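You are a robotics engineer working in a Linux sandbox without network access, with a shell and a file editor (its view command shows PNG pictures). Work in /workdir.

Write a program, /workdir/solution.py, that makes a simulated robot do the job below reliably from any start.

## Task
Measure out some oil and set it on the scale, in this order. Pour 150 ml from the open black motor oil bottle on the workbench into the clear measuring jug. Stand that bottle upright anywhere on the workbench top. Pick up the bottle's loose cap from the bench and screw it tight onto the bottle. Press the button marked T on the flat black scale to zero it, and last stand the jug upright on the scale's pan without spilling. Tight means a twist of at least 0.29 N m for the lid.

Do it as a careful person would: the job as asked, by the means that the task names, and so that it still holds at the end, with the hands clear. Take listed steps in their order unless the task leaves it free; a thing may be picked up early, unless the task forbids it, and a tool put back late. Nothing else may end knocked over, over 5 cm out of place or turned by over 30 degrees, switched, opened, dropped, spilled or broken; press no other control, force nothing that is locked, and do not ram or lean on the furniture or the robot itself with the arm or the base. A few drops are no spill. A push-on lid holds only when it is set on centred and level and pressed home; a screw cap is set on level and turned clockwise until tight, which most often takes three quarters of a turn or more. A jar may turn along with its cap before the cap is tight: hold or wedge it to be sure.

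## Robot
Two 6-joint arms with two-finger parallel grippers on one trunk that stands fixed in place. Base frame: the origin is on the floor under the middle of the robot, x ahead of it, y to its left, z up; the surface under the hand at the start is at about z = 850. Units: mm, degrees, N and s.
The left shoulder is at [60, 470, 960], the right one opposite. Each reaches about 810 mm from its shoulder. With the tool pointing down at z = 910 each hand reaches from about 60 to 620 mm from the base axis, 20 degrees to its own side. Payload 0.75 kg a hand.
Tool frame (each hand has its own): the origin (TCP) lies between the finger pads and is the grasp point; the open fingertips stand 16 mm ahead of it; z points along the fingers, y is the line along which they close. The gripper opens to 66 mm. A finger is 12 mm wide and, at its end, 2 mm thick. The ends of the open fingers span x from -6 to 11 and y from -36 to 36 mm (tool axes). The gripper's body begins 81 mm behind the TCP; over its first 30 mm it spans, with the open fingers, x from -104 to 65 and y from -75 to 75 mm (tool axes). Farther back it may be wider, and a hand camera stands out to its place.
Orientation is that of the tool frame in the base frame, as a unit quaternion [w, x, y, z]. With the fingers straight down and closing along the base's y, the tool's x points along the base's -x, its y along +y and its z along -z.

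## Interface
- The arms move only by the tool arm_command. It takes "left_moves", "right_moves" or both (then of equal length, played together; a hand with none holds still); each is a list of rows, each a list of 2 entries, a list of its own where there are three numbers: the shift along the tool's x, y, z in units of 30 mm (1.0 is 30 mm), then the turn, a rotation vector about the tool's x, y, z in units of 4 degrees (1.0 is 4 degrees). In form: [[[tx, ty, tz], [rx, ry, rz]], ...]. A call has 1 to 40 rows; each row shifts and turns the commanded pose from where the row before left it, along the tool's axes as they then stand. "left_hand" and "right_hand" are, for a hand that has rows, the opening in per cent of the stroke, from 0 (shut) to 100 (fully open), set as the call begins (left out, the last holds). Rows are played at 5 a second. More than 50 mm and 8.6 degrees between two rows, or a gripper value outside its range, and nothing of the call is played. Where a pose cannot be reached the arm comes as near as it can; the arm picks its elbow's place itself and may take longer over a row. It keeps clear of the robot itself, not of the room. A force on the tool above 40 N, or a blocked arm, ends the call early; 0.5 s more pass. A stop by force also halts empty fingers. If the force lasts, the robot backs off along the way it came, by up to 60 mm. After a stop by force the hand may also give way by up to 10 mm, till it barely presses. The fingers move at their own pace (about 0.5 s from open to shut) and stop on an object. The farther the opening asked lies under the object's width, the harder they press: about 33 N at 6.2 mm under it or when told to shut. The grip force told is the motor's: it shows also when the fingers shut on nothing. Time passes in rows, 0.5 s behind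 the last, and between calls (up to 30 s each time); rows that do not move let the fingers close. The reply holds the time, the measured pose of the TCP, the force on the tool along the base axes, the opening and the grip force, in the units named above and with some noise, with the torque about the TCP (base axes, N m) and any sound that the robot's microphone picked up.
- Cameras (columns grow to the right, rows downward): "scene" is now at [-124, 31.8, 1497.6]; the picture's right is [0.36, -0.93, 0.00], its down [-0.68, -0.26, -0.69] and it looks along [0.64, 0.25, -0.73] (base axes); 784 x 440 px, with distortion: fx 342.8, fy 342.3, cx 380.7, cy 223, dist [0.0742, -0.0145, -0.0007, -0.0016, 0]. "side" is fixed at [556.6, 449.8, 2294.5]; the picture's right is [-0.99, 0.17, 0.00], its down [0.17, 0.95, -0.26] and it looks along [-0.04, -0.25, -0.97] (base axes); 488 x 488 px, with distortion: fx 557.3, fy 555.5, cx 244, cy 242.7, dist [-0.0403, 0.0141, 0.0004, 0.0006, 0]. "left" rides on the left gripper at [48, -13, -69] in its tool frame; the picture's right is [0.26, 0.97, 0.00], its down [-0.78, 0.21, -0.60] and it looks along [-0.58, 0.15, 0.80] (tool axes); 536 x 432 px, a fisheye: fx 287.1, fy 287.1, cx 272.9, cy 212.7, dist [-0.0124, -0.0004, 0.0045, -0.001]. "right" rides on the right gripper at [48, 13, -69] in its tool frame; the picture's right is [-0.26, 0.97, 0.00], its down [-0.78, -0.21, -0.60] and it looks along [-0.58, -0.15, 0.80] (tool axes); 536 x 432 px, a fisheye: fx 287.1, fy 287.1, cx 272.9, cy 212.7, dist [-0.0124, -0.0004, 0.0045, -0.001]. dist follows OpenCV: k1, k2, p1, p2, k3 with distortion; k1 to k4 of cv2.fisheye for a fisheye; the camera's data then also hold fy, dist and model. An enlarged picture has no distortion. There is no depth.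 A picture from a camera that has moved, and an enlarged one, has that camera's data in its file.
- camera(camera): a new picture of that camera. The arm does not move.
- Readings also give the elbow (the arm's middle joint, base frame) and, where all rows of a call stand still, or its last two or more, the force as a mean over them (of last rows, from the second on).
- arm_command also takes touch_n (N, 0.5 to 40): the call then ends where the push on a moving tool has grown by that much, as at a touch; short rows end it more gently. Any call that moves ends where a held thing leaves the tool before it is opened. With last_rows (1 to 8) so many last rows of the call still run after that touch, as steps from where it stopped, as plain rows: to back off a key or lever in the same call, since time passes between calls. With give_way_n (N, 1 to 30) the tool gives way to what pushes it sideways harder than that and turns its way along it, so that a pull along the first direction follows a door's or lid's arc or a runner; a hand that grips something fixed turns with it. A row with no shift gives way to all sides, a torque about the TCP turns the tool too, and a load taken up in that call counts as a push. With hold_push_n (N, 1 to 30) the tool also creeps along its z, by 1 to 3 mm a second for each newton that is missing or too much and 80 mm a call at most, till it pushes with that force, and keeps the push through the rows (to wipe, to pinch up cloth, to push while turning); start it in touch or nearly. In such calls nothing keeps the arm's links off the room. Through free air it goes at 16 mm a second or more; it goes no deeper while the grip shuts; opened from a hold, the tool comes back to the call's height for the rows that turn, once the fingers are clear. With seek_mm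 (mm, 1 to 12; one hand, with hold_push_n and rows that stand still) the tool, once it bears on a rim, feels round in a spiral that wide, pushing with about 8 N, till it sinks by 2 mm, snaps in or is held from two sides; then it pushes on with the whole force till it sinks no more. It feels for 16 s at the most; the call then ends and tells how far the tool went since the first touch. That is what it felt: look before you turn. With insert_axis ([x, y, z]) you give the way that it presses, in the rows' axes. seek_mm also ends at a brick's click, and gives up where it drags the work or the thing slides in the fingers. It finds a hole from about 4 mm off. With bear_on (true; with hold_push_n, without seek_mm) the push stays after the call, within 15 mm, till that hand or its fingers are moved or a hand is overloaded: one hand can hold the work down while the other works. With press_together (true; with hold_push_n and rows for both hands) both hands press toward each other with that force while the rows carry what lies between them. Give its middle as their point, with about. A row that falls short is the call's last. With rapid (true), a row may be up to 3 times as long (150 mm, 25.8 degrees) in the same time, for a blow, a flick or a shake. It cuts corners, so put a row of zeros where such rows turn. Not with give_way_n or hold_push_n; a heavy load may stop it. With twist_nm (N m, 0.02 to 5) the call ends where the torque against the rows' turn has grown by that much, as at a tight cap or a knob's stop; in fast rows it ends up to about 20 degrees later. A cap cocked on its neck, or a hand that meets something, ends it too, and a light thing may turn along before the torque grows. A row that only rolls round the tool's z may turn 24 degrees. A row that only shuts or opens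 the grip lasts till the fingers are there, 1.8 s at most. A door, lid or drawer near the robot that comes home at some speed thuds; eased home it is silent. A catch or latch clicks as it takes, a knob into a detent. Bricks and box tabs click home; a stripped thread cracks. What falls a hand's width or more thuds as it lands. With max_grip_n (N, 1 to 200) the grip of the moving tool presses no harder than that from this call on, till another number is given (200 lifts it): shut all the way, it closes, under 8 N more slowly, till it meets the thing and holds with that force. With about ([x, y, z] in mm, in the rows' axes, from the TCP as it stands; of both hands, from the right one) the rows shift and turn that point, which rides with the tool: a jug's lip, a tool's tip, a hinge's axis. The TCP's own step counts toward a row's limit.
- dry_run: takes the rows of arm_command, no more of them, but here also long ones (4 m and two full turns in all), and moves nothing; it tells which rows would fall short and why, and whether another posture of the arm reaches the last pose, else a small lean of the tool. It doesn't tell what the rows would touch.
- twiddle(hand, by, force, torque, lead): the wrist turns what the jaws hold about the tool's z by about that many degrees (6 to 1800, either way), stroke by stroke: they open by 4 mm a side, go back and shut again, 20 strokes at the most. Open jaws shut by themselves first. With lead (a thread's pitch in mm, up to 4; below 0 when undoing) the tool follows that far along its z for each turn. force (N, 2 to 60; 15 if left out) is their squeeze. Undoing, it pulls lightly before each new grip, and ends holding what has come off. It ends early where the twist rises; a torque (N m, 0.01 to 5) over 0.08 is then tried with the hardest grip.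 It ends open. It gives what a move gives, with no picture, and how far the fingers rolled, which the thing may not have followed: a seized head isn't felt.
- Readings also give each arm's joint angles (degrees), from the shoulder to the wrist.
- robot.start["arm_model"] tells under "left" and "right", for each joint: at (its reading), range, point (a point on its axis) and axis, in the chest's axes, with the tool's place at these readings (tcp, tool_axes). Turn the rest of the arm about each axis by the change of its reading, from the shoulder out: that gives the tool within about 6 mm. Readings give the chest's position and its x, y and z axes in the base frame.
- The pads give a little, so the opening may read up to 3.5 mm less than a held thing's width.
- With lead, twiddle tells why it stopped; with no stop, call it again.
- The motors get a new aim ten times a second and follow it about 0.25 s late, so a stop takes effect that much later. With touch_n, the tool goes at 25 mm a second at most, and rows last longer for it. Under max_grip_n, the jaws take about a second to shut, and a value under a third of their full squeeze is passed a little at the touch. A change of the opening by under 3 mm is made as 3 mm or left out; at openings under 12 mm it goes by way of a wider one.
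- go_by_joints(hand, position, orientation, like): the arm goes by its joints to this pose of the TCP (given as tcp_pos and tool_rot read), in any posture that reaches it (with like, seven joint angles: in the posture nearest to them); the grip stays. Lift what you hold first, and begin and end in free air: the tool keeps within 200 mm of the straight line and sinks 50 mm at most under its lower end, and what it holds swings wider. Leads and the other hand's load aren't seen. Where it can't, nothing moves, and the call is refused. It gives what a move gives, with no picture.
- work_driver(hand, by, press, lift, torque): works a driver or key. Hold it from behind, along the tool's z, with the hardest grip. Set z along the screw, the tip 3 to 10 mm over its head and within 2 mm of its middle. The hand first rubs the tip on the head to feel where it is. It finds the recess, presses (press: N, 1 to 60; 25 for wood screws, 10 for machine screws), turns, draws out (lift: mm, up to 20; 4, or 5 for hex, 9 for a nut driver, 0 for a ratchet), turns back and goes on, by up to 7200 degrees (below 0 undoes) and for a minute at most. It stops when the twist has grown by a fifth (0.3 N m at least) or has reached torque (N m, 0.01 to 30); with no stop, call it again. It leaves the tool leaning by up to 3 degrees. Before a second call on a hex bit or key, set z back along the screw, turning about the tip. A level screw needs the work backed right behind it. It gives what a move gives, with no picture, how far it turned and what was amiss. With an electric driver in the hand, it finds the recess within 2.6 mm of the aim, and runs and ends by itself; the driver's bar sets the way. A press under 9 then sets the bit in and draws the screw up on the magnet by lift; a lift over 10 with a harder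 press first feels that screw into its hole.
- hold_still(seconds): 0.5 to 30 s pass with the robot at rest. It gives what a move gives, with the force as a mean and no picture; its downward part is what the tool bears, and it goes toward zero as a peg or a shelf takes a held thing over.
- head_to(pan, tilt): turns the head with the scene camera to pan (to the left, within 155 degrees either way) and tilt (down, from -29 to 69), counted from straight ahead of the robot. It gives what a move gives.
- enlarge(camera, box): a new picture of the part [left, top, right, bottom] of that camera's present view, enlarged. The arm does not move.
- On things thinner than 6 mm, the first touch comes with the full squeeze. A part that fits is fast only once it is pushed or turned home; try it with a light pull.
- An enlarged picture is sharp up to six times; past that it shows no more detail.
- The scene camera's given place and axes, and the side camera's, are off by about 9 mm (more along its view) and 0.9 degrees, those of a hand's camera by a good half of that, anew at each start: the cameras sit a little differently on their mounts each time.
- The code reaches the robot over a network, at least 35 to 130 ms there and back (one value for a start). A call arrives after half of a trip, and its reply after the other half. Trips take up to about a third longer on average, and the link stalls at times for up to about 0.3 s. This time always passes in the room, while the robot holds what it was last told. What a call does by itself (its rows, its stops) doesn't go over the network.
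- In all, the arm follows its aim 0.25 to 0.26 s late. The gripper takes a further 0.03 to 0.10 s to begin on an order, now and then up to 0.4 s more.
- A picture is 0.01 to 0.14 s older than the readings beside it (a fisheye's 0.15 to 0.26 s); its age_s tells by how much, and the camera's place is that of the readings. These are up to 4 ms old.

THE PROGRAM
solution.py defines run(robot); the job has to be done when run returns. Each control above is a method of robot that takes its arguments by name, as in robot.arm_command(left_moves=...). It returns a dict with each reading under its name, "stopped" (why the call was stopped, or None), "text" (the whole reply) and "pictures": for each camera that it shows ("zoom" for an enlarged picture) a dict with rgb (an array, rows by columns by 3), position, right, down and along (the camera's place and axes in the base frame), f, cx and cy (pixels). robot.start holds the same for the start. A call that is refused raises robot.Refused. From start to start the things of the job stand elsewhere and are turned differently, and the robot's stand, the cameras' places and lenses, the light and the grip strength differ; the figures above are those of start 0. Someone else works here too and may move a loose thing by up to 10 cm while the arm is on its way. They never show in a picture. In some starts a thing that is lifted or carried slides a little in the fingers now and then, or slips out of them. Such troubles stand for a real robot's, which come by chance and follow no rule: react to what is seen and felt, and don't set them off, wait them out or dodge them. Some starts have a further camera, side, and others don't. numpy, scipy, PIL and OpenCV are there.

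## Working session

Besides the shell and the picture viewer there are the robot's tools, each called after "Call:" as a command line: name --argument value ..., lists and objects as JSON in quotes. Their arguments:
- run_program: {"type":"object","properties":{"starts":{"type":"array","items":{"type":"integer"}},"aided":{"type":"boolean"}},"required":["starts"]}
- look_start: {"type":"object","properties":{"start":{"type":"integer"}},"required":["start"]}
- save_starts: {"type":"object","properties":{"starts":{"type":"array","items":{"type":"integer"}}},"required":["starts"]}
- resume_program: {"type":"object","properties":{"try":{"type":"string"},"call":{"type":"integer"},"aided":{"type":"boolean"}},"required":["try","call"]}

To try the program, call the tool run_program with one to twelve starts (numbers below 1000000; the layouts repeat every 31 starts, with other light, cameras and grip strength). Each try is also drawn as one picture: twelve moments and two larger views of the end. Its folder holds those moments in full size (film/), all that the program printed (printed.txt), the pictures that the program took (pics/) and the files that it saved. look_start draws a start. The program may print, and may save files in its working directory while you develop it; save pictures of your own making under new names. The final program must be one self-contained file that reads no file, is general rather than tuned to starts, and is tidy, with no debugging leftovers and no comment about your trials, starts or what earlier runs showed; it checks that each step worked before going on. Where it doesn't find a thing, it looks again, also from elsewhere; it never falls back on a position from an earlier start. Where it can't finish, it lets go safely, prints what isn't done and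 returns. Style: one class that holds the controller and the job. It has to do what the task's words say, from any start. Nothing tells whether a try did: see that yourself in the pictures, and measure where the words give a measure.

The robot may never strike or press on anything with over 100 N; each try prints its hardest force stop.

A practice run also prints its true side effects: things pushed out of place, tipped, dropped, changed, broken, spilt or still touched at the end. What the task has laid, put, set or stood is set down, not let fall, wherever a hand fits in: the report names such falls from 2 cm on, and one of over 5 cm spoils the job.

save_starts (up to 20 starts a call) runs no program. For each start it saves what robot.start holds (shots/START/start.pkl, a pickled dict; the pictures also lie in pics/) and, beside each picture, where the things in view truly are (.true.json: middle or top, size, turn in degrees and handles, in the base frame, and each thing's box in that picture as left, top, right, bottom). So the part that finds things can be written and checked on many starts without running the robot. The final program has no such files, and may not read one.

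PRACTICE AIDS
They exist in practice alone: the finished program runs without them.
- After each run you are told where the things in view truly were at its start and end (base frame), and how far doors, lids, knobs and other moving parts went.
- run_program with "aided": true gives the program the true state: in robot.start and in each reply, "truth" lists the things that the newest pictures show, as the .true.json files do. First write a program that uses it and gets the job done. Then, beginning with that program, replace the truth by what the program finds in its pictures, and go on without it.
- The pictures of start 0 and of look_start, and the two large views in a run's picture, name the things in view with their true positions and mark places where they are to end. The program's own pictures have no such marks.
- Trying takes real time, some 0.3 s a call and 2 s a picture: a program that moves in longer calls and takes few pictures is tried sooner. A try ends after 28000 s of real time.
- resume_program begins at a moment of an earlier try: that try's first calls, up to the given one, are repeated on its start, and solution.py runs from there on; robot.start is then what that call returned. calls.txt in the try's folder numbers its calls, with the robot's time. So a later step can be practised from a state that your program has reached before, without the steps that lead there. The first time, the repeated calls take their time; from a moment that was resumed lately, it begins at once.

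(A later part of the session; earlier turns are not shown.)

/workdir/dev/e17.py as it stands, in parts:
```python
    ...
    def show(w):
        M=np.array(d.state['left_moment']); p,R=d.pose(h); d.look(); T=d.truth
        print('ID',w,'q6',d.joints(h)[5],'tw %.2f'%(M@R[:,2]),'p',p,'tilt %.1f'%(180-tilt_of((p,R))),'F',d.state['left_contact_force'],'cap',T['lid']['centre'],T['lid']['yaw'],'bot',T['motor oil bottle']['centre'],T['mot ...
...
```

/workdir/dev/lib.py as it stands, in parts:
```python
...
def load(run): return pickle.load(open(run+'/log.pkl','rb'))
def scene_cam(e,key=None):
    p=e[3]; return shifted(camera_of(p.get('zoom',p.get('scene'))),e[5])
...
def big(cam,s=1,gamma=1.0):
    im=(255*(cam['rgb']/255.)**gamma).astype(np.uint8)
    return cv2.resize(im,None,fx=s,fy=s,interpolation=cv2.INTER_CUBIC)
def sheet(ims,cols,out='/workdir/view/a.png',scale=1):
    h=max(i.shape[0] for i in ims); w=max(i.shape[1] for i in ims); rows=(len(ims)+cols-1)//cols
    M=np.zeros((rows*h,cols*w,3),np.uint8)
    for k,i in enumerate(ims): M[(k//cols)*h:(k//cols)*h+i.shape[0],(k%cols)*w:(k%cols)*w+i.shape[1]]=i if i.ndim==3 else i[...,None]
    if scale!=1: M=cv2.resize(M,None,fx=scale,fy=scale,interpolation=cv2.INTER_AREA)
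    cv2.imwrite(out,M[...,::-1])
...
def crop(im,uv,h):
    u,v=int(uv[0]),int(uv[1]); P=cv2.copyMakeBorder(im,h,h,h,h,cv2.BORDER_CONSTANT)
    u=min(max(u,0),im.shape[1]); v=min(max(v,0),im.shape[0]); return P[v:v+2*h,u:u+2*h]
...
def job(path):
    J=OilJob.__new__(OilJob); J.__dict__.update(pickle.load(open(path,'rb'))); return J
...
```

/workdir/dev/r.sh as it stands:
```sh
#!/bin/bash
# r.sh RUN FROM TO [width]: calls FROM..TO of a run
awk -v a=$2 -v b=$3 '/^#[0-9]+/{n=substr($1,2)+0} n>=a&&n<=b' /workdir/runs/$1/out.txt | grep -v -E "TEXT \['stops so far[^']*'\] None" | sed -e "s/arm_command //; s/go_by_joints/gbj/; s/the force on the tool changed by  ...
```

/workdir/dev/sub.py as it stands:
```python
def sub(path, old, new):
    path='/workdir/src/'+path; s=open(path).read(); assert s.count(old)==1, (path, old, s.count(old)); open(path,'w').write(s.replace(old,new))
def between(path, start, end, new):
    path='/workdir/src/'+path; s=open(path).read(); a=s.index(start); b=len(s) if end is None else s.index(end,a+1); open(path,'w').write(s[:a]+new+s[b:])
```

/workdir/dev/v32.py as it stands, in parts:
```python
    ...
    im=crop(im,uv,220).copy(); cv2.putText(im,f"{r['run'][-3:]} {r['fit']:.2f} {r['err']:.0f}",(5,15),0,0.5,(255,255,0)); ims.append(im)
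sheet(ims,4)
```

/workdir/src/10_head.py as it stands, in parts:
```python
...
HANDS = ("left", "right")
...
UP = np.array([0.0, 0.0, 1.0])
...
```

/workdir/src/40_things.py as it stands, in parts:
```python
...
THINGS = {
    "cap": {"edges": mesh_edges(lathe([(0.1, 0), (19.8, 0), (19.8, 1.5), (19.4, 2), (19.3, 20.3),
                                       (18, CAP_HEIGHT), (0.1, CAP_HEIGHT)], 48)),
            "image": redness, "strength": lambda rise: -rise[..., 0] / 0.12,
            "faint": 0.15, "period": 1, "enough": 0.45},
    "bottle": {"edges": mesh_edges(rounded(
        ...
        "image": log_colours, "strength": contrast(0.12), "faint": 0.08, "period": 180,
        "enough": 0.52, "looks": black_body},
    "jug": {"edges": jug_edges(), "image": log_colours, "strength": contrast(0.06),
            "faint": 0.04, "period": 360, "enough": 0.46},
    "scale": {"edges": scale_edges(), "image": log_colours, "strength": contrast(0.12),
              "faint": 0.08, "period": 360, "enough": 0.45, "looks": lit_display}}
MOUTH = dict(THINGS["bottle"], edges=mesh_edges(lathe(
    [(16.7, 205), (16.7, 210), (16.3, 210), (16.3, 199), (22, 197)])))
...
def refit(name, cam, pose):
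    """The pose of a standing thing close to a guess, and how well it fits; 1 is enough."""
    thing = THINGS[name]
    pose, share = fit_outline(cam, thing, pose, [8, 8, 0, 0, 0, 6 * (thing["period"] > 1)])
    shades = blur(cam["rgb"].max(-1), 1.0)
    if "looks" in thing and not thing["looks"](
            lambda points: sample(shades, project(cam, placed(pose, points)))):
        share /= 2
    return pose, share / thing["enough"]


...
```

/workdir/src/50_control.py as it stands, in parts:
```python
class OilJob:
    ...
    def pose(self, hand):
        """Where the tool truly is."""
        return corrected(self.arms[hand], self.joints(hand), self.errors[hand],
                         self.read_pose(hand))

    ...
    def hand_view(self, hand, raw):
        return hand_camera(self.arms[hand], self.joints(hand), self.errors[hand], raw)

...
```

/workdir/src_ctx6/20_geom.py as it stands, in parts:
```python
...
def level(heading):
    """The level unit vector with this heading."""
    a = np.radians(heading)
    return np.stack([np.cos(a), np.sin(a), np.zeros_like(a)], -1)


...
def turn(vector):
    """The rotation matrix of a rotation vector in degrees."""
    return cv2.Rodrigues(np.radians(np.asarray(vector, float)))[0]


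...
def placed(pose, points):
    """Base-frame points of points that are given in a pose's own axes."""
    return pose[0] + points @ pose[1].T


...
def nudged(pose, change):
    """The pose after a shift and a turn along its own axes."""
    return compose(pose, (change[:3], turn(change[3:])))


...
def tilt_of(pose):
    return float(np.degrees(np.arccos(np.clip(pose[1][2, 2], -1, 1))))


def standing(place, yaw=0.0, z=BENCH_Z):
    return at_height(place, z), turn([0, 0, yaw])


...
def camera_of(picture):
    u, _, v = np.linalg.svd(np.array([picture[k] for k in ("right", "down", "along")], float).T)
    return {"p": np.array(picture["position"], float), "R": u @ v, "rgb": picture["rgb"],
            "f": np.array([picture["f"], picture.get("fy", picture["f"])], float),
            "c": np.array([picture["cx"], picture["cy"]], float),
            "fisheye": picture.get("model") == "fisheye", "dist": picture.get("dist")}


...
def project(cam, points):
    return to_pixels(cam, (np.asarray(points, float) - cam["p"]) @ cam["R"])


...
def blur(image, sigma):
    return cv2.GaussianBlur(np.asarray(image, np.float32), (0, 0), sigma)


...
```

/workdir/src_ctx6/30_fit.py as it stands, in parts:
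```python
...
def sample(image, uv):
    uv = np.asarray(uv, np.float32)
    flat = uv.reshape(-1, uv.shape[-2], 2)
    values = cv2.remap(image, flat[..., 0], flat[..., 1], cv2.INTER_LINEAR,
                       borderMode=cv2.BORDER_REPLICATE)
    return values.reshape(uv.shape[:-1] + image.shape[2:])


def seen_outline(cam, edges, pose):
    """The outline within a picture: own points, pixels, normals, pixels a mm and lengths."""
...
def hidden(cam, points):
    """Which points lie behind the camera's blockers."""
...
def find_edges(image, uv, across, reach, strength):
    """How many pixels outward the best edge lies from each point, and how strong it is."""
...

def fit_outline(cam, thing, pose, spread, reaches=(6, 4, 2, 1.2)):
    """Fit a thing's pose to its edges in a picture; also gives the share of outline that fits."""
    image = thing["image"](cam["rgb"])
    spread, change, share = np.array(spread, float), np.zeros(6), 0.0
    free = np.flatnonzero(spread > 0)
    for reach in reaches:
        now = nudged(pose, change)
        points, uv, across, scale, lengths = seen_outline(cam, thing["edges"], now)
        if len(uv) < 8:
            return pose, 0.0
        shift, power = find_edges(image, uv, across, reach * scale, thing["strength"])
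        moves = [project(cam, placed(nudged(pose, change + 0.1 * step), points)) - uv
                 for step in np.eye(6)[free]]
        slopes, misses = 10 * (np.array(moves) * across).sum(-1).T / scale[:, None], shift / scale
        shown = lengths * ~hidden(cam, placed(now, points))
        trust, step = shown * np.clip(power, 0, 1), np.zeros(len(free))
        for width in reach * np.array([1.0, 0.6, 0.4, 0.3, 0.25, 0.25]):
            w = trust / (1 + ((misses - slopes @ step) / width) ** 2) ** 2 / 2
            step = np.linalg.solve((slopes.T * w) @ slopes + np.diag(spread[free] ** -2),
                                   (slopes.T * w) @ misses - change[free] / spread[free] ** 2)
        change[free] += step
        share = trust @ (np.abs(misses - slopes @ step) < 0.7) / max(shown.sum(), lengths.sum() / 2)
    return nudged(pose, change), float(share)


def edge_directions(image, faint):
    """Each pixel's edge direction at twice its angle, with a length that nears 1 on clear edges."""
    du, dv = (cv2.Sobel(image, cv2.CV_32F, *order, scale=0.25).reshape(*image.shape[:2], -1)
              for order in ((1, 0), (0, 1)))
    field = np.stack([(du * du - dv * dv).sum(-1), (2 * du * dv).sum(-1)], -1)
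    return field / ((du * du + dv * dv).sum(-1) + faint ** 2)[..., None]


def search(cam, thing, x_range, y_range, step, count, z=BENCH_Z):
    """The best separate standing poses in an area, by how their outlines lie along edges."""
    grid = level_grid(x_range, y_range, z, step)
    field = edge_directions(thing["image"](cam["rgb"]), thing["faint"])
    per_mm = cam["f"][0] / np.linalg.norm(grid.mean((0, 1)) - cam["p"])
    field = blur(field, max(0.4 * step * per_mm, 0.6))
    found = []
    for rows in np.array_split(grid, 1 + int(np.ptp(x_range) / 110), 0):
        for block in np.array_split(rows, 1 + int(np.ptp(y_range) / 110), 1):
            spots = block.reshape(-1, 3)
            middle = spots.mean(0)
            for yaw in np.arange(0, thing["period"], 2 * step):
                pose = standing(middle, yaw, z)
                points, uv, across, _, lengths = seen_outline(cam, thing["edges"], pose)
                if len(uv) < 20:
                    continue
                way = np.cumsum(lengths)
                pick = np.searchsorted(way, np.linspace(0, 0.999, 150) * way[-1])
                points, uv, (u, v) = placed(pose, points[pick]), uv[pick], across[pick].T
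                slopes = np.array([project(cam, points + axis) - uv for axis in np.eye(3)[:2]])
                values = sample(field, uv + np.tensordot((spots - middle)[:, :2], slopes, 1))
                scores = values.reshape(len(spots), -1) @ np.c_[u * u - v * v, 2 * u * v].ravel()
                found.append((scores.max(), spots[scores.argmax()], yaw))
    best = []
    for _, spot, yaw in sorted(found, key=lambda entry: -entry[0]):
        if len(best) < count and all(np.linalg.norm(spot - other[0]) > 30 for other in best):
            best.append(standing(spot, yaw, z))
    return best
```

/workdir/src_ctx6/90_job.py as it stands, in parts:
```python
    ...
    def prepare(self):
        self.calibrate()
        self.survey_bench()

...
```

```bash
cd /workdir; for r in runs/020_* runs/031_* runs/033_*; do echo "## $(basename $r) $(grep -c 'slipped\|left the tool' $r/out.txt)"; grep -h "> check_held" $r/out.txt | sed -E 's/ +> check_held (...)[a-z]* at \[[^]]*\] tilt ([0-9.]+) tcp-in-thing \[ *([-0-9.]+) +([-0-9.]+) +([-0-9.]+) *\]/\1:\2,z\5,x\3/' | tr '\n' ' '; echo; done | cut -c1-420
```

```text
## 020_start100 0

## 020_start101 0
bot:0.7,z231.1,x-0.4 bot:0.1,z234.,x2.2 bot:1.0,z234.7,x3.3 bot:1.2,z109.,x-5.5 bot:1.8,z115.3,x-0.1 bot:54.4,z114.9,x1.5 bot:0.4,z117.6,x-2.5 bot:0.3,z118.4,x-3.2 jug:3.1,z137.6,x34.7 jug:0.7,z137.9,x32.4 jug:2.8,z141.3,x32.3 
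## 020_start103 0
bot:1.5,z217.4,x-0. bot:1.0,z218.9,x1.6 bot:0.4,z217.,x-0.4 bot:0.4,z110.3,x-5.1 bot:1.1,z108.5,x-3.5 bot:54.3,z108.6,x0.5 bot:0.5,z112.,x-2.4 bot:0.4,z112.5,x-3.4 jug:2.3,z129.4,x-16.3 jug:0.6,z127.2,x-22.2 jug:0.8,z137.8,x-10.8 
## 020_start106 0
bot:0.5,z216.4,x0.4 bot:0.5,z216.2,x-0.7 bot:0.3,z216.9,x0.2 bot:1.1,z107.,x-3.9 bot:0.9,z107.,x-3. bot:54.4,z105.9,x-4. bot:0.5,z108.2,x-3.7 bot:0.6,z109.7,x-4.8 
## 020_start110 0

## 020_start114 0
bot:0.9,z217.4,x0. bot:0.6,z216.3,x-1. bot:0.1,z216.5,x-0.6 bot:1.0,z106.3,x-4. bot:0.5,z105.5,x-3.8 bot:54.5,z103.8,x-4.4 bot:0.5,z107.6,x-4.5 bot:0.4,z106.3,x-3.8 bot:0.4,z106.4,x-4.1 bot:0.0,z105.6,x-3.5 bot:0.2,z104.4,x-3.1 bot:0.6,z104.7,x-2.8 bot:0.3,z105.7,x-3.9 bot:0.4,z105.1,x-3.2 
## 031_start124 0
bot:0.6,z216.3,x-0.1 bot:1.2,z217.4,x0.8 bot:1.1,z109.7,x-3.8 bot:1.6,z109.9,x-5.2 bot:52.7,z108.7,x-8.4 bot:3.7,z111.2,x-2.6 jug:0.8,z129.7,x36.3 jug:0.7,z130.6,x37.1 bot:2.0,z216.7,x1.9 bot:1.5,z218.3,x-0.6 jug:1.8,z135.7,x5.9 jug:1.2,z135.8,x4.1 
## 031_start125 0
bot:0.7,z215.4,x-1.2 bot:0.2,z215.7,x-1.6 bot:0.6,z108.,x-4.8 bot:0.2,z108.4,x-4.5 bot:52.6,z108.1,x-4.9 bot:0.7,z109.,x-5.1 jug:0.5,z133.3,x-29.3 jug:0.5,z133.6,x-29.4 bot:0.3,z215.1,x0.6 bot:0.8,z214.6,x-0.9 jug:1.3,z136.3,x-24.9 jug:0.5,z135.,x-24.2 
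## 031_start126 0
bot:0.4,z216.,x1.4 bot:1.0,z216.9,x0.5 bot:1.4,z108.7,x-4.2 bot:0.5,z109.5,x-4.2 bot:52.5,z108.1,x-3.6 bot:1.5,z107.7,x-3.5 bot:0.6,z217.4,x1. bot:2.1,z220.9,x3.5 bot:0.2,z215.2,x0.6 bot:0.2,z215.5,x0.6 
## 031_start142 0
bot:1.9,z220.5,x-2. bot:1.5,z218.9,x-2.2 bot:0.8,z111.4,x-6.7 bot:0.2,z112.5,x-6.9 bot:53.1,z113.5,x-8.1 bot:0.8,z113.,x-7.5 jug:2.0,z133.,x-14.5 jug:1.8,z134.3,x-13.9 bot:1.0,z218.9,x-2.9 bot:2.7,z224.3,x1.4 jug:0.2,z140.7,x43.1 jug:4.0,z139.4,x43.4 
## 031_start143 0
bot:0.7,z217.7,x-1.8 bot:1.3,z218.7,x-0.8 bot:0.7,z110.2,x-4.8 bot:0.9,z109.8,x-3. bot:51.0,z111.7,x-2.9 bot:3.4,z114.6,x-2. bot:1.7,z220.,x-5.1 bot:1.8,z221.,x-6.7 
## 031_start147 0
bot:0.3,z217.1,x-0.8 bot:0.3,z218.1,x-0.4 bot:0.8,z109.4,x-4.6 bot:1.2,z109.6,x-2.8 bot:52.6,z108.9,x-3.2 bot:1.1,z109.5,x-4.7 bot:0.5,z217.7,x0.6 bot:0.9,z218.7,x0.7 jug:0.5,z135.6,x-20.4 jug:0.6,z133.5,x-19.4 
## 033_start157 0
bot:0.9,z216.6,x0.7 bot:1.6,z217.,x0.3 bot:0.3,z109.6,x-5. bot:1.0,z110.1,x-4.3 bot:53.0,z112.7,x-2.5 bot:2.4,z115.3,x-0.8 bot:0.4,z215.6,x0.6 bot:2.6,z220.1,x3.4 jug:1.3,z143.6,x-17.7 jug:8.1,z144.8,x-17.1 
## 033_start158 0
bot:0.6,z217.5,x-0.5 bot:1.0,z216.,x-0. bot:0.4,z108.3,x-6.2 bot:0.1,z108.1,x-6.2 bot:54.5,z107.5,x-6.8 bot:0.8,z109.1,x-6.5 jug:1.2,z134.,x45.8 jug:0.1,z132.8,x45.6 bot:0.6,z217.4,x-0.8 bot:2.4,z223.8,x1.3 
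## 033_start159 0
bot:1.1,z216.7,x0.5 bot:0.7,z215.1,x-0.8 bot:0.8,z107.7,x-5.1 bot:0.5,z108.8,x-2.1 bot:53.7,z109.5,x-1.9 bot:2.2,z108.9,x-4.9 bot:0.9,z106.9,x-4.2 bot:0.9,z107.9,x-2. bot:53.6,z109.5,x-1.9 bot:2.3,z108.3,x-4.5 bot:0.3,z212.3,x0.7 bot:3.6,z212.5,x1.7 bot:1.4,z107.3,x-2.9 bot:2.6,z106.,x-3.8 bot:53.8,z109.2,x-2.6 bot:0.9,z108.2,x-2.3 
## 033_start160 0
bot:0.5,z217.1,x0.4 bot:0.1,z216.7,x-0.9 bot:1.1,z110.6,x-6.5 bot:0.2,z111.,x-7.1 bot:54.0,z110.4,x-6.4 bot:0.7,z111.6,x-7.3 bot:0.1,z217.4,x0.8 bot:1.1,z219.3,x-0.7 jug:2.8,z134.6,x36. jug:0.4,z134.1,x35.9 
## 033_start161 0
bot:0.4,z215.8,x-1.1 bot:0.5,z215.8,x-1.4 bot:0.9,z110.1,x-3.5 bot:2.1,z109.8,x-5.3 bot:52.9,z110.,x-4.7 bot:1.9,z109.3,x-2.9 jug:0.7,z130.9,x41.1 jug:1.1,z130.8,x42.1 bot:0.3,z216.7,x0.1 bot:1.1,z217.7,x-0.1 jug:2.6,z133.,x-4.1 jug:1.2,z129.5,x0.1 
## 033_start164 0
bot:0.5,z216.,x-1. bot:0.1,z216.1,x-1.4 bot:0.9,z109.2,x-5.4 bot:0.4,z109.2,x-4.9 bot:53.9,z109.,x-9.5 bot:3.0,z110.7,x-6.4 jug:1.9,z132.9,x-5.1 jug:4.1,z131.8,x-3.6 bot:0.1,z215.5,x0.3 bot:1.7,z219.7,x-0.6 jug:1.6,z136.5,x-29. jug:1.7,z136.1,x-28.1 
## 033_start166 0
bot:1.4,z217.2,x0.5 bot:0.8,z217.3,x1.3 bot:1.6,z124.8,x-3.4 bot:3.4,z124.6,x-4.6 bot:51.6,z125.5,x-4.2 bot:4.8,z140.2,x-1.6 bot:4.6,z151.1,x-2.3 jug:1.4,z129.6,x38.2 jug:0.9,z128.8,x41.5 jug:1.2,z133.4,x40. bot:1.3,z217.4,x0.1 bot:1.5,z220.1,x0.7 jug:3.4,z147.5,x-2.6 jug:0.9,z149.,x-2.7 
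## 033_start167 0
bot:0.9,z217.4,x0.3 bot:1.5,z217.6,x-0.2 bot:0.4,z110.2,x-6.1 bot:0.4,z110.6,x-6. bot:54.1,z110.,x-9. bot:2.4,z110.8,x-5.9 jug:1.4,z133.2,x-26.7 jug:1.2,z131.9,x-25.1 bot:1.0,z217.7,x0.2 bot:1.9,z223.,x0.1 jug:0.5,z131.3,x-3.5 jug:0.2,z131.1,x1.1 
## 033_start169 0
bot:0.4,z217.4,x-0.2 bot:1.4,z220.2,x-0.2 bot:1.2,z109.8,x-3.4 bot:0.6,z109.5,x-4.3 bot:53.4,z109.1,x-4. bot:1.0,z116.4,x1.6 jug:1.3,z131.4,x7. jug:0.2,z132.,x7. bot:2.8,z219.4,x2.6 bot:2.7,z219.3,x-1.5 jug:2.2,z135.,x26.8 jug:1.9,z132.,x24.7 
## 033_start174 0
bot:1.1,z218.1,x-0.2 bot:0.9,z218.8,x0.5 bot:1.0,z109.9,x-3.6 bot:0.8,z109.5,x-2.4 bot:52.5,z109.3,x-2.8 bot:1.6,z108.8,x-2.8 bot:0.9,z217.2,x1.1 bot:1.8,z219.5,x1.5 jug:1.1,z134.4,x12.6 jug:0.6,z135.2,x14.5 
```

```bash
cd /workdir; cat > dev/v38.py <<'E'
exec(open('/workdir/dev/lib.py').read())
ims=[]
for run in sorted(glob.glob('/workdir/runs/033_*')):
    L=load(run); J=job(run+'/prepare.pkl'); o=[]
    for e in L:
        J.state=dict(e[2]); J.errors=e[6]
        for h in HANDS:
            if 0.3<J.state[h+'_opening']<12 and 'zoom' in e[3] and J.pose(h)[0][2]>960:
                o.append(f"{h[0]} lean {180-tilt_of(J.pose(h)):.0f} o={J.state[h+'_opening']} g={J.state[h+'_grasp_force']:.0f}|")
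                if run[-3:] in('164','166','157') :
                    cam=scene_cam(e); ims.append(cv2.resize(crop(big(cam,1,0.7),project(cam,J.pose(h)[0]),110),None,fx=1.5,fy=1.5))
    print(run[-3:],*o)
sheet(ims,5)
E
python3 dev/v38.py
```

```text
157 r lean 32 o=2.9 g=32| r lean 34 o=2.9 g=31|
158 l lean 4 o=2.5 g=33| l lean 5 o=2.5 g=32|
159
160 l lean 43 o=4.0 g=33| l lean 40 o=4.2 g=33|
161 l lean 4 o=3.5 g=22| l lean 4 o=3.5 g=22| r lean 43 o=5.1 g=22| r lean 41 o=5.1 g=21|
164 l lean 4 o=3.1 g=34| l lean 3 o=3.1 g=33| r lean 42 o=3.9 g=33| r lean 41 o=3.8 g=33|
166 l lean 4 o=3.2 g=22| l lean 5 o=2.7 g=21| l lean 5 o=2.7 g=21| r lean 42 o=4.2 g=21| r lean 43 o=4.0 g=21|
167 l lean 4 o=3.6 g=33| l lean 4 o=3.6 g=33| r lean 42 o=5.8 g=33| r lean 42 o=5.8 g=34|
169 l lean 3 o=2.9 g=33| l lean 4 o=2.9 g=33| r lean 42 o=4.8 g=33| r lean 40 o=4.8 g=33|
174 r lean 4 o=2.6 g=27| r lean 4 o=2.6 g=27|
```

View /workdir/view/a.png

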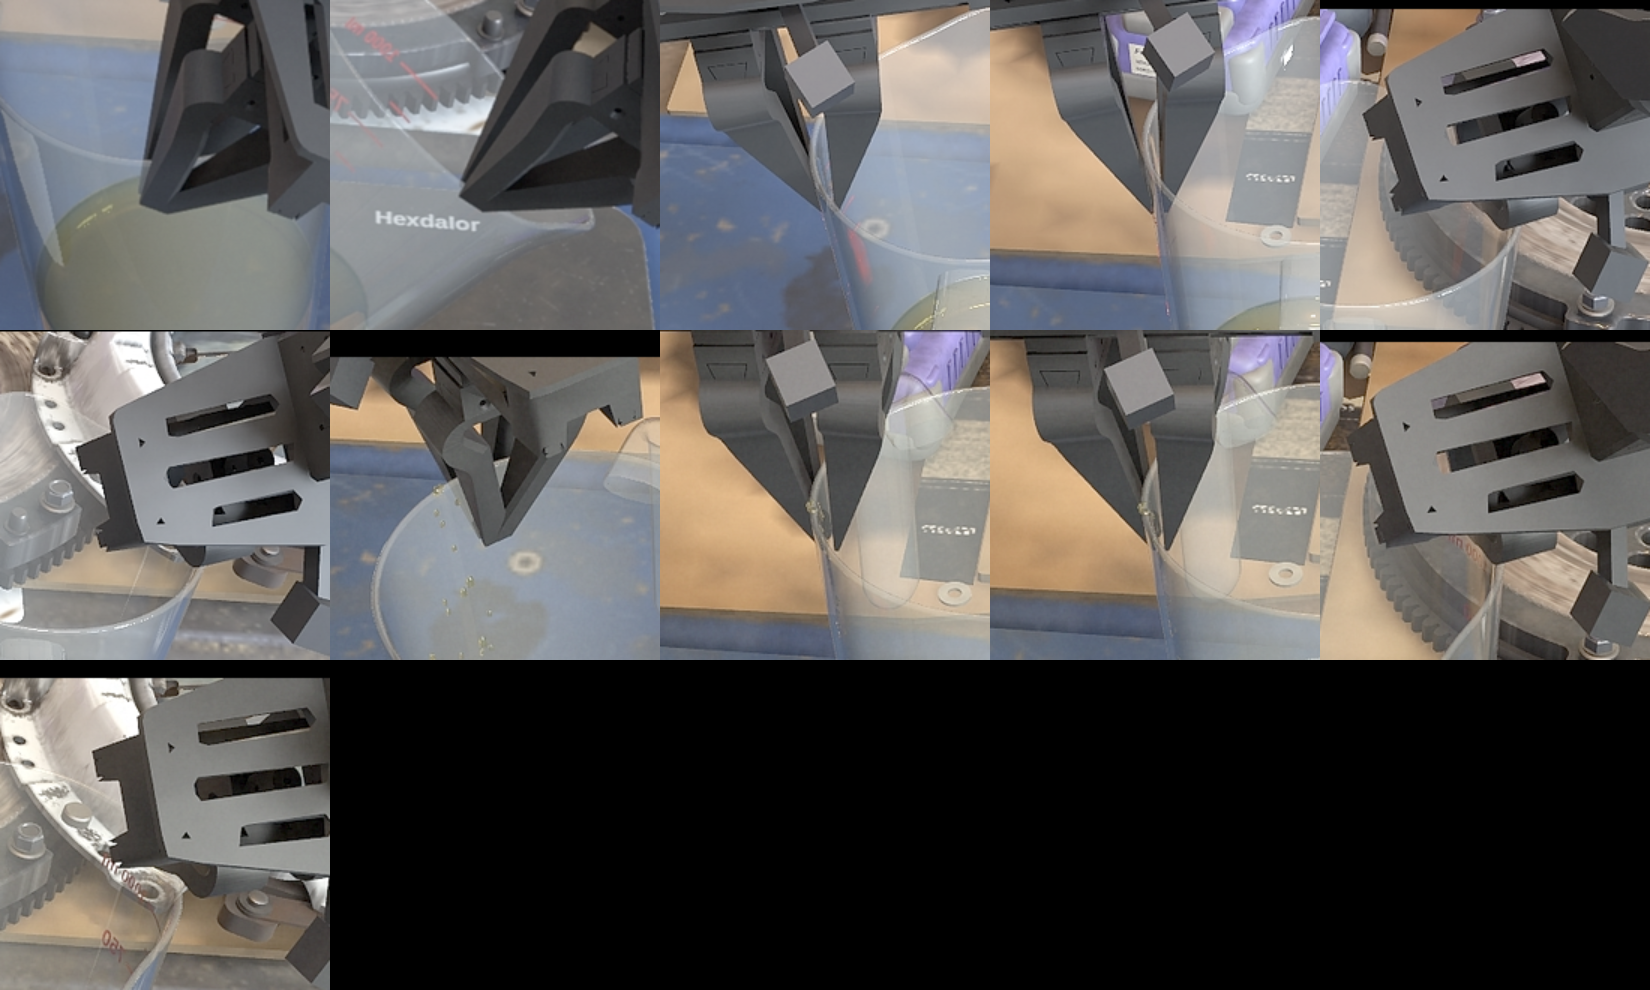

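```bash
cd /workdir; dev/r.sh 033_start166 212 236 200; echo; grep -n -B12 -A2 "Mishap" runs/033_start174/out.txt | sed -e "s/arm_command //; s/  */ /g; s/'//g" | cut -c1-200
```

```text
#212 t=246.7 l n=38 p=[ 456.3 274.6 1018.5] q=[ 13. 3.2 140.6 -28.9 -59.7 15.8] F=[-13.3, 1.1, 2.8] M=[0.3, 0.38, 0.19] o=56.2 g=18.6
#213 t=247.5 l n=1 p=[ 458.1 277.5 1015.4] q=[ 12.4 3.6 140.6 -29.4 -59.8 16.7] F=[2.4, -1.4, 3.0] M=[-0.25, -0.36, -0.07] o=56.2 g=18.7
=== END pour_oil True {mot: ([456.0, 271.0, 969.0], 139.0, 9), mea: ([346.0, 121.0, 922.0], -12.0, 0), par: ([400.0, -90.0, 859.0], -90.0, 0), lid: ([350.0, 270.0, 861.0], -90.0, 0)}
=== BELIEF {cap: ([351.8, 269.7, 850.0], 0), bottle: ([459.3, 349.1, 850.0], -16), jug: ([333.8, 123.7, 850.0], -12), scale: ([402.9, -88.9, 850.0], 0)}
SNAP pour_oil at call 214
=== STEP stand_bottle t 247.5 real 834
 ~ refit cap head fit=1.85 moved=0.0,0.0 at [351.8 269.7]
 ~ refit jug head fit=1.40 moved=0.1,0.0 at [333.8 123.6]
 ~ refit scale head fit=1.47 moved=0.1,0.0 at [402.9 -88.9]
#218 t=250.5 l n=9 p=[ 457.1 351.9 1009.3] q=[ 15. 0.9 149.2 2.5 -63.2 -0.6] F=[5.6, 1.0, 14.4] M=[0.1, 0.36, -0.06] o=56.2 g=18.8
#219 t=251.5 l n=2 p=[ 456.4 350.2 1009.2] q=[ 15.7 1.1 149.2 3.4 -63.6 -1.9] F=[3.8, 1.2, 28.1] M=[0.1, 0.35, -0.07] o=56.2 g=18.6
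#220 t=252.5 l n=2 p=[ 456.1 348.8 1008. ] q=[ 15.1 1.1 149.2 1.7 -63.4 -0.5] F=[-0.1, -3.5, 30.9] M=[-0.45, -0.6, 0.26] o=56.3 g=18.7
#221 t=253.5 l n=2 p=[ 456.2 348.9 1004.5] q=[ 15.8 1.1 149.3 3.4 -62.5 -1.3] F=[4.6, -1.1, 39.1] M=[-0.41, -0.46, -0.01] o=56.9 g=20.2
#222 t=254.3 l n=2 p=[ 455.7 348. 1004.2] q=[ 16. 1.3 149.3 3.4 -62.8 -1.2] F=[0.2, -0.9, 0.4] M=[-0.01, 0.14, -0.02] o=57.1 g=20.1
#222 TEXT [stopped in row 2 (left hand): the force on the tool passed its limit at 40 N (the readings are from after the stop); the commanded pose is now the measured one] stopped in row 2 (left hand)
 > check_held bottle at [466.9 340.8 864.6] tilt 4.8 tcp-in-thing [ -1.6 -0.2 140.2]
#224 t=255.6 l n=2 p=[ 455. 348.6 1004.2] q=[ 17.2 -1.7 149. 6.5 -56. -4. ] F=[-1.9, 1.3, -6.1] M=[-0.25, -0.54, -0.08] o=57.1 g=20.8
#225 t=256.4 l n=1 p=[ 458.1 348.4 1004.3] q=[ 17.1 -1.8 148.3 6.7 -54.5 -4. ] F=[-8.9, 1.7, 3.3] M=[-0.3, -0.36, -0.08] o=57.1 g=20.4
#226 t=257.2 l n=1 p=[ 457.3 348.3 1004.1] q=[ 17.1 -1.5 148.5 6.6 -55.6 -4.1] F=[1.9, -2.8, 18.0] M=[-0.33, 0.53, 0.0] o=57.1 g=20.6
#227 t=258.0 l n=1 p=[ 457.1 347.7 1004. ] q=[ 17.1 -1.5 148.6 6.2 -55.7 -4.2] F=[-1.4, -5.7, 17.8] M=[-0.57, -0.35, 0.1] o=56.9 g=20.7
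#228 t=258.8 l n=1 p=[ 457.8 349.9 1003.3] q=[ 16.9 -1.5 148.5 6.6 -55.4 -4.7] F=[-5.2, -0.9, 15.2] M=[-0.52, -0.73, -0.15] o=57.5 g=20.8
#229 t=259.5 l n=1 p=[ 458. 350.4 1003.3] q=[ 16.9 -1.5 148.5 6.7 -55.4 -4.8] F=[-3.3, -4.2, 26.6] M=[-0.4, -0.13, 0.07] o=57.2 g=20.8
#230 t=261.0 l n=8 p=[ 458.5 350.2 1003.5] q=[ 16.9 -0.8 148.5 6.6 -56.9 -4.6] F=[-1.0, -0.4, -4.0] M=[-0.13, -0.25, 0.11] o=57.3 g=21.5
#230 TEXT [stopped in row 5 (left hand): the force on the tool passed its limit at 40 N (the readings are from after the stop); the commanded pose is now the measured one] stopped in row 5 (left hand)
 > check_held bottle at [457.7 338.3 852.8] tilt 4.6 tcp-in-thing [ -2.3 -0.4 151.1]
#232 t=262.3 l n=2 p=[ 457.7 348.4 1003.1] q=[ 15.1 -1.5 148.5 1.6 -55.2 -5.9] F=[5.8, -4.1, -10.5] M=[-0.31, -0.52, 0.02] o=57.3 g=21.2
#233 t=263.1 l n=1 p=[ 456.7 350.2 1003.3] q=[ 15. -1.9 148.7 1.8 -54.9 -7.4] F=[13.4, -4.9, -12.8] M=[-0.05, -0.23, -0.06] o=57.3 g=20.6
#234 t=263.9 l n=1 p=[ 456.2 350.4 1007. ] q=[ 15. -2.3 148.8 1.8 -55.3 -6.9] F=[2.8, -1.9, -11.1] M=[0.15, 0.47, 0.01] o=57.3 g=21.5
#235 t=264.7 l n=1 p=[ 456.7 350. 1009.7] q=[ 15.1 -2.4 148.6 2.1 -55.5 -6.9] F=[-1.2, 2.2, -11.6] M=[0.14, 0.43, -0.07] o=57.3 g=21.2
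#236 t=266.5 l n=6 p=[ 456.6 347.8 1002.8] q=[ 15.3 -0.3 148.9 1.8 -58.4 -7. ] F=[2.5, -1.7, 9.4] M=[0.27, 0.49, 0.03] o=57.3 g=21.1

285-#303 t=352.2 r n=2 p=[ 390.2 152.7 1095.4] q=[ 69.1 36.3 67. 61.2 -26. -59.8] F=[2.5, 1.5, 6.4] M=[-0.14, 0.24, 0.31] o=66.0 g=0.1
286- ~ part [ 442.6 207.7 1055.3] 0.53
287- ~ part [ 444.3 208.8 1055.8] 0.56
288- ~ part [ 444.6 209.1 1056. ] 0.51
289- ~ part [ 442.7 207.8 1055.3] 0.54
290- ~ part [ 441.9 207.2 1055. ] 0.51
291- ~ part [ 441.6 206.9 1055. ] 0.52
292- ~ part [ 445.1 199.4 1056.3] 0.26
293-#306 t=355.5 r n=6 p=[ 426.6 194. 1087.1] q=[ 67.2 50.8 41.8 83.2 -21.3 -84. ] F=[-10.0, -19.0, 3.8] M=[0.04, -0.11, -0.34] o=66.0 g=0.0
294-#307 t=356.3 r n=1 p=[ 429. 195. 1089.2] q=[ 67. 51.5 40.4 83.4 -21.1 -84.3] F=[-9.6, -17.6, 4.9] M=[0.04, 0.07, -0.35] o=66.0 g=0.1
295-#308 t=358.1 r n=4 p=[ 430. 193.9 1056.7] q=[ 67. 52.2 45.1 71. -22.2 -71.2] F=[1.4, 2.1, 3.3] M=[-0.02, 0.16, 0.03] o=66.0 g=0.0
296-#309 t=358.9 r n=1 p=[ 429. 193.7 1049.6] q=[ 67. 52.2 46.1 70.7 -22. -70.7] F=[9.4, 20.0, -5.6] M=[0.14, 0.0, -0.35] o=66.0 g=0.0
297:Mishap: something is in the right hands way.
298-#310 t=360.1 l n=3 p=[ 277.7 621.8 1193.7] q=[-34.4 -11. 75.2 -0.3 116.2 -1.9] F=[2.7, 2.0, 2.8] M=[-0.26, 0.3, -0.09] o=65.6 g=0.0
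299-#311 t=361.5 l n=4 {left_hand: 100.0} p=[ 277.7 621.8 1193.7] q=[-34.4 -11. 75.2 -0.3 116.2 -1.9] F=[3.6, 1.3, 2.9] M=[-0.23, 0.26, -0.07] o=65.6 g=0.1
```

```bash
cd /workdir; cp -r src src_ctx7; cat > /tmp/ed.py <<'E'
exec(open('/workdir/dev/sub.py').read())
# --- fit quality by agreement of edge directions
between('30_fit.py','def fit_outline(','def search(','''def edge_directions(image, faint):
    """Each pixel's edge direction at twice its angle, with a length that nears 1 on clear edges."""
    du, dv = (cv2.Sobel(image, cv2.CV_32F, *order, scale=0.25).reshape(*image.shape[:2], -1)
              for order in ((1, 0), (0, 1)))
    field = np.stack([(du * du - dv * dv).sum(-1), (2 * du * dv).sum(-1)], -1)
    return field / ((du * du + dv * dv).sum(-1) + faint ** 2)[..., None]


def doubled(across):
    u, v = across.T
    return np.c_[u * u - v * v, 2 * u * v]


def agreement(cam, thing, field, pose):
    """How well a thing's outline lies along the edges of a picture; 1 is enough."""
    points, uv, across, _, lengths = seen_outline(cam, thing["edges"], pose)
    if len(uv) < 8:
        return 0.0
    shown = lengths * ~hidden(cam, placed(pose, points))
    along = (sample(field, uv) * doubled(across)).sum(1)
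    return float(along @ shown / max(shown.sum(), lengths.sum() / 2) / 0.38)


def snap_outline(cam, thing, image, pose, spread, reaches):
    """Draw a thing's outline onto the nearest edges, with its pose free by this spread."""
    spread, change = np.array(spread, float), np.zeros(6)
    free = np.flatnonzero(spread > 0)
    for reach in reaches:
        now = nudged(pose, change)
        points, uv, across, scale, lengths = seen_outline(cam, thing["edges"], now)
        if len(uv) < 8:
            return pose
        shift, power = find_edges(image, uv, across, reach * scale, thing["strength"])
        moves = [project(cam, placed(nudged(pose, change + 0.1 * step), points)) - uv
                 for step in np.eye(6)[free]]
        slopes, misses = 10 * (np.array(moves) * across).sum(-1).T / scale[:, None], shift / scale
        trust = lengths * ~hidden(cam, placed(now, points)) * np.clip(power, 0, 1)
        step = np.zeros(len(free))
        for width in reach * np.array([1.0, 0.6, 0.4, 0.3, 0.25, 0.25]):
            w = trust / (1 + ((misses - slopes @ step) / width) ** 2) ** 2 / 2
            step = np.linalg.solve((slopes.T * w) @ slopes + np.diag(spread[free] ** -2),
                                   (slopes.T * w) @ misses - change[free] / spread[free] ** 2)
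        change[free] += step
    return nudged(pose, change)


def fit_outline(cam, thing, guesses, spread, reaches=(6, 4, 2, 1.2)):
    """A thing's best pose in a picture from these guesses, and how well it fits; 1 is enough."""
    image = thing["image"](cam["rgb"])
    field = blur(edge_directions(image, thing["faint"]), 0.6)
    poses = [snap_outline(cam, thing, image, guess, spread, reaches) for guess in guesses]
    fits = np.array([agreement(cam, thing, field, pose) for pose in poses])
    best = np.argmax(fits > fits.max() - 0.04)
    return poses[best], float(fits[best])


''')
sub('30_fit.py','''                points, uv, (u, v) = placed(pose, points[pick]), uv[pick], across[pick].T
''','''                points, uv = placed(pose, points[pick]), uv[pick]
''')
sub('30_fit.py','''@ np.c_[u * u - v * v, 2 * u * v].ravel()''','''@ doubled(across[pick]).ravel()''')
sub('40_things.py','''"faint": 0.15, "period": 1, "enough": 0.45},''','''"faint": 0.15, "period": 1},''')
sub('40_things.py','''        "enough": 0.52, "looks": black_body},''','''        "looks": black_body},''')
sub('40_things.py','''"period": 360, "enough": 0.46},''','''"period": 360},''')
sub('40_things.py','''"period": 360, "enough": 0.45, "looks"''','''"period": 360, "looks"''')
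sub('40_things.py','''    pose, share = fit_outline(cam, thing, pose, [8, 8, 0, 0, 0, 6 * (thing["period"] > 1)])''','''    pose, fit = fit_outline(cam, thing, [pose], [8, 8, 0, 0, 0, 6 * (thing["period"] > 1)])''')
sub('40_things.py','''        share /= 2
    return pose, share / thing["enough"]''','''        fit /= 2
    return pose, fit''')
E
python3 /tmp/ed.py
cat > dev/v39.py <<'E'
# the special fits under the new measure
exec(open('/workdir/dev/lib.py').read())
import re
out={k:[] for k in('mouth','heldcap','capL','capR','neck+','neck-','readjug')}
for run in sorted(glob.glob('/workdir/runs/033_*'))+sorted(glob.glob('/workdir/runs/031_*')):
    L=load(run); J=job(run+'/prepare.pkl'); T=open(run+'/out.txt').read().split('\n')
    groups=[]; n=0
    for l in T:
        m=re.match(r'#(\d+)',l)
        if m: n=int(m[1])
        m=re.search(r'~ part \[(.*)\] ([\d.]+)',l)
        if m:
            if not groups or groups[-1][0]!=n: groups.append((n,[]))
            groups[-1][1].append((np.array(m[1].split(),float),float(m[2])))
    for n,g in groups:
        e=[e for e in L if e[0]>n and list(e[3])[0] in HANDS][0]; h=list(e[3])[0]
        J.state=dict(e[2]); J.errors=e[6]; cam=J.hand_view(h,camera_of(e[3][h]))
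        if len(g)==8:
            R=J.pose(h)[1]@turn([0,180,0])
            p,f=fit_outline(cam,THINGS['cap'],[(g[0][0],R)],[3,3,3,2,2,0]); out['heldcap'].append((f,g[0][1]/.45,0)); g=g[1:]
        if len(g)!=7: continue
        b=max(g,key=lambda x:x[1]); mouth=b[0][2]<900
        part=MOUTH if mouth else THINGS['cap']
        p,f=fit_outline(cam,part,[standing(b[0]+d,0,850 if mouth else 1055) for d in (0,*4*level(np.arange(0,360,60)))],[5,5,2,0,0,0],(4,2,1.2,1.0))
        f2=max(fit_outline(cam,part,[standing(b[0]+c+d,0,850 if mouth else 1055) for d in (0,*4*level(np.arange(0,360,60)))],[5,5,2,0,0,0],(4,2,1.2,1.0))[1] for c in 45*level(np.arange(0,360,90)))
        out['mouth' if mouth else 'cap'+h[0].upper()].append((f,b[1]/(.52 if mouth else .45),np.linalg.norm(p[0][:2]-b[0][:2]),f2))
for k,v in out.items():
    if v: print(k); print(np.array(v).T)
E
python3 dev/v39.py
```

```text
mouth
[[1.89 1.56 1.74 1.77 1.57 1.7  1.53 1.76 1.9  1.46 1.62 1.56 1.54 1.28 1.12 1.79 1.48 1.54]
 [1.48 1.27 1.54 1.4  1.42 1.44 1.29 1.25 1.38 1.37 1.54 1.42 1.29 1.27 1.13 1.67 1.62 1.63]
 [0.05 0.48 0.09 0.06 0.1  0.47 0.15 0.05 0.02 1.57 0.04 3.15 0.03 0.25 1.33 0.08 0.04 0.07]
 [0.62 0.62 0.46 0.51 0.41 0.32 0.56 0.43 0.29 0.36 0.35 0.22 0.52 0.32 0.4  0.25 0.6  0.6 ]]
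heldcap
[[1.17 1.08 1.31 1.18 1.2  1.25 1.16 1.14 0.99 1.15 1.1  1.24 1.09 1.01 1.   1.07 1.25 1.28]
 [1.58 1.56 1.71 1.69 1.6  1.71 1.6  1.56 1.42 1.58 1.49 1.56 1.53 1.44 1.44 1.53 1.71 1.62]
 [0.   0.   0.   0.   0.   0.   0.   0.   0.   0.   0.   0.   0.   0.   0.   0.   0.   0.  ]]
capL
[[1.28 1.25 1.32 1.12 1.34 1.34 1.22 1.3  1.35 1.29 1.28 1.32 1.33]
 [1.49 1.53 1.36 1.22 1.53 1.56 1.33 1.49 1.56 1.44 1.49 1.49 1.49]
 [0.02 0.14 0.09 0.02 0.05 0.03 0.02 0.04 0.04 0.04 0.04 0.04 0.05]
 [0.14 0.11 0.19 0.11 0.2  0.09 0.13 0.19 0.32 0.15 0.11 0.09 0.11]]
capR
[[1.39 1.02 1.56 1.35 1.33 1.59 1.23 0.95 0.98 1.08]
 [1.93 1.38 1.58 1.89 1.69 2.18 1.93 1.16 1.24 1.33]
 [0.06 1.63 0.65 0.88 3.67 0.4  0.25 2.45 4.32 4.21]
 [0.37 0.31 0.76 0.65 0.3  0.22 0.23 0.47 0.13 0.23]]
```

```bash
cd /workdir; python3 - <<'E'
s=open('dev/v39.py').read()
s=s.replace("        f2=max(","""        if np.linalg.norm(p[0][:2]-b[0][:2])>1.2:
            S=5; im=big(cam,S,0.6); o=im.copy(); show(o,cam,part,p,S,(0,255,0)); show(o,cam,part,standing(b[0],0,b[0][2]),S,(0,255,255)); im=cv2.addWeighted(im,0.3,o,0.7,0)
            im=crop(im,project(cam,p[0]+UP*(215 if mouth else 11))*S,220).copy(); cv2.putText(im,f"{run[-3:]} {h} {f:.2f} {p[0][2]:.1f} {b[0][2]}",(5,20),0,0.7,(255,255,0),2); ims.append(im)
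        f2=0 and max(""").replace("out={","ims=[]; out={")+"\nsheet(ims,4)\n"
open('dev/v40.py','w').write(s)
E
python3 dev/v40.py >/dev/null
```

```text
(no output)
```

View /workdir/view/a.png

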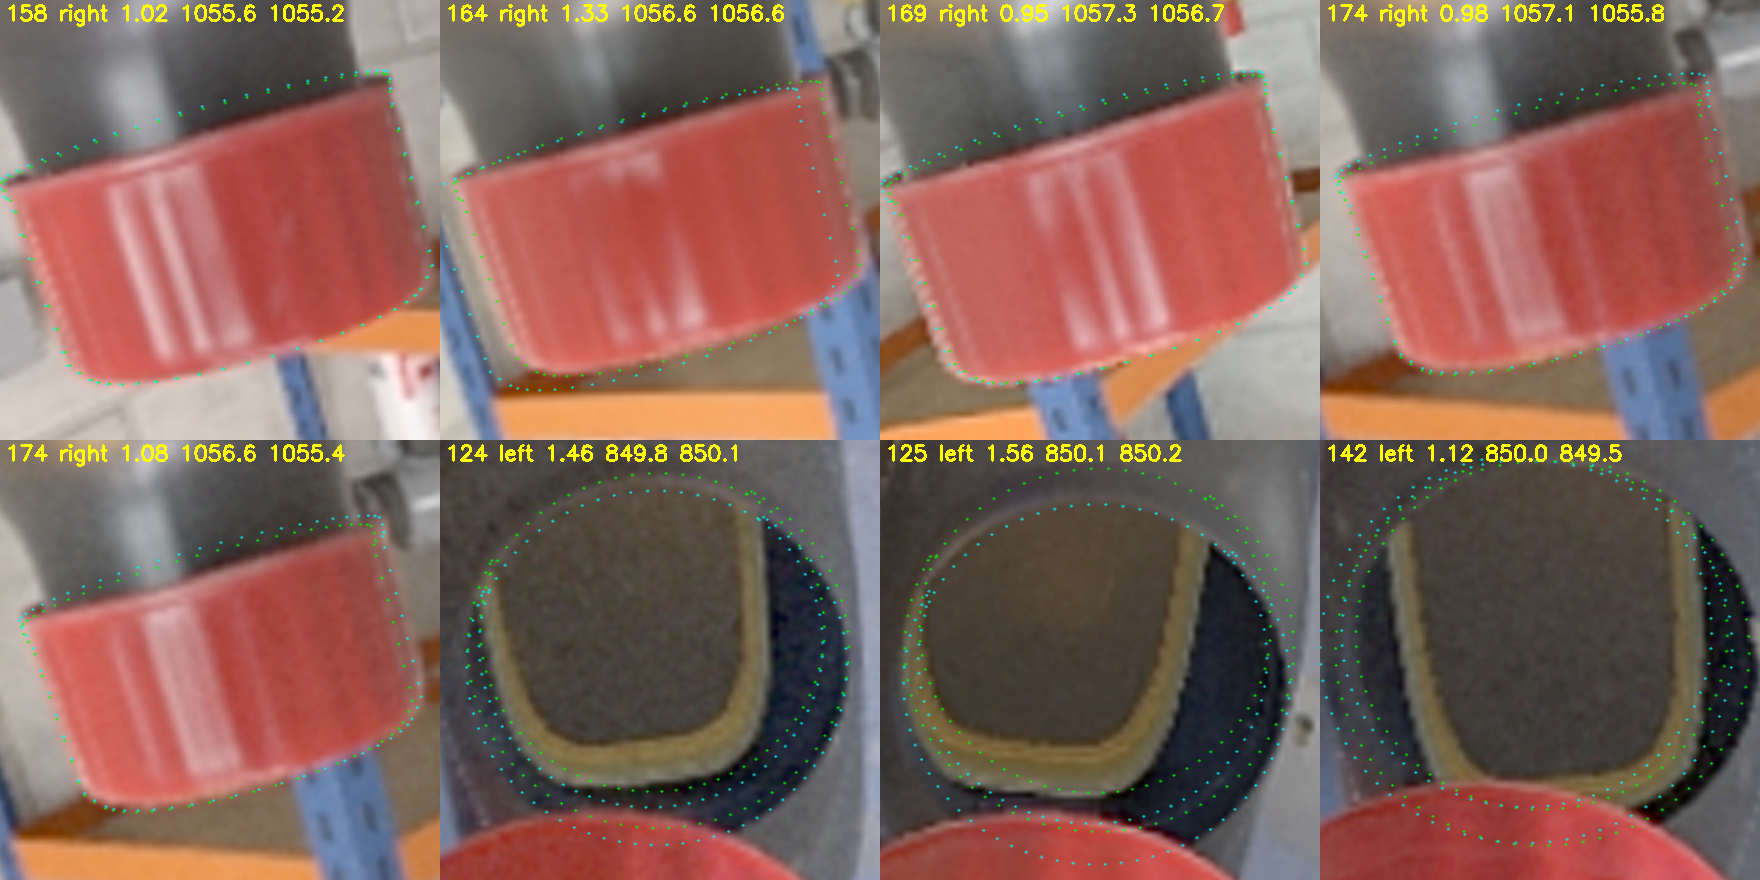

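```bash
cd /workdir; cat > /tmp/ed.py <<'E'
exec(open('/workdir/dev/sub.py').read())
sub('30_fit.py','''    """Draw a thing's outline onto the nearest edges, with its pose free by this spread."""''','''    """Draw a thing's outline onto the nearest edges; also gives the share of it that meets one."""''')
sub('30_fit.py','''        if len(uv) < 8:
            return pose
''','''        if len(uv) < 8:
            return pose, 0.0
''')
sub('30_fit.py','''        trust = lengths * ~hidden(cam, placed(now, points)) * np.clip(power, 0, 1)
        step = np.zeros(len(free))
''','''        shown = lengths * ~hidden(cam, placed(now, points))
        trust, step = shown * np.clip(power, 0, 1), np.zeros(len(free))
''')
sub('30_fit.py','''        change[free] += step
    return nudged(pose, change)
''','''        change[free] += step
    met = trust @ (np.abs(misses - slopes @ step) < 0.7)
    return nudged(pose, change), met / max(shown.sum(), lengths.sum() / 2)
''')
between('30_fit.py','    poses = [snap_outline(','def search(','''    poses, shares = zip(*[snap_outline(cam, thing, image, guess, spread, reaches)
                          for guess in guesses])
    fits = np.array([agreement(cam, thing, field, pose) for pose in poses])
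    merits = fits / 5 + shares
    best = np.argmax(merits > merits.max() - 0.02)
    return poses[best], float(fits[best])


''')
E
python3 /tmp/ed.py; python3 dev/v39.py
```

```text
mouth
[[1.89 1.6  1.74 1.77 1.57 1.65 1.49 1.76 1.9  1.34 1.62 1.51 1.54 1.28 1.14 1.79 1.48 1.54]
 [1.48 1.27 1.54 1.4  1.42 1.44 1.29 1.25 1.38 1.37 1.54 1.42 1.29 1.27 1.13 1.67 1.62 1.63]
 [0.05 0.06 0.09 0.06 0.1  0.03 0.09 0.05 0.02 0.12 0.04 0.01 0.03 0.25 1.08 0.08 0.04 0.07]
 [0.65 0.62 0.46 0.51 0.41 0.32 0.56 0.41 0.13 0.29 0.35 0.22 0.52 0.16 0.4  0.25 0.53 0.42]]
heldcap
[[1.17 1.08 1.31 1.18 1.2  1.25 1.16 1.14 0.99 1.15 1.1  1.24 1.09 1.01 1.   1.07 1.25 1.28]
 [1.58 1.56 1.71 1.69 1.6  1.71 1.6  1.56 1.42 1.58 1.49 1.56 1.53 1.44 1.44 1.53 1.71 1.62]
 [0.   0.   0.   0.   0.   0.   0.   0.   0.   0.   0.   0.   0.   0.   0.   0.   0.   0.  ]]
capL
[[1.28 1.26 1.32 1.12 1.34 1.34 1.22 1.3  1.35 1.29 1.28 1.32 1.33]
 [1.49 1.53 1.36 1.22 1.53 1.56 1.33 1.49 1.56 1.44 1.49 1.49 1.49]
 [0.02 0.03 0.09 0.02 0.05 0.03 0.02 0.04 0.04 0.04 0.04 0.04 0.05]
 [0.13 0.1  0.07 0.06 0.16 0.09 0.13 0.19 0.27 0.15 0.11 0.09 0.12]]
capR
[[ 1.4   0.97  1.56  1.36  1.33  1.59  1.23  0.95  0.98  1.08]
 [ 1.93  1.38  1.58  1.89  1.69  2.18  1.93  1.16  1.24  1.33]
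 [ 1.3   0.64  0.65  1.3   3.67  0.4   0.25  2.45  4.32  4.21]
 [ 0.37  0.31  0.74  0.59  0.3   0.18  0.23  0.47 -0.01  0.23]]
```

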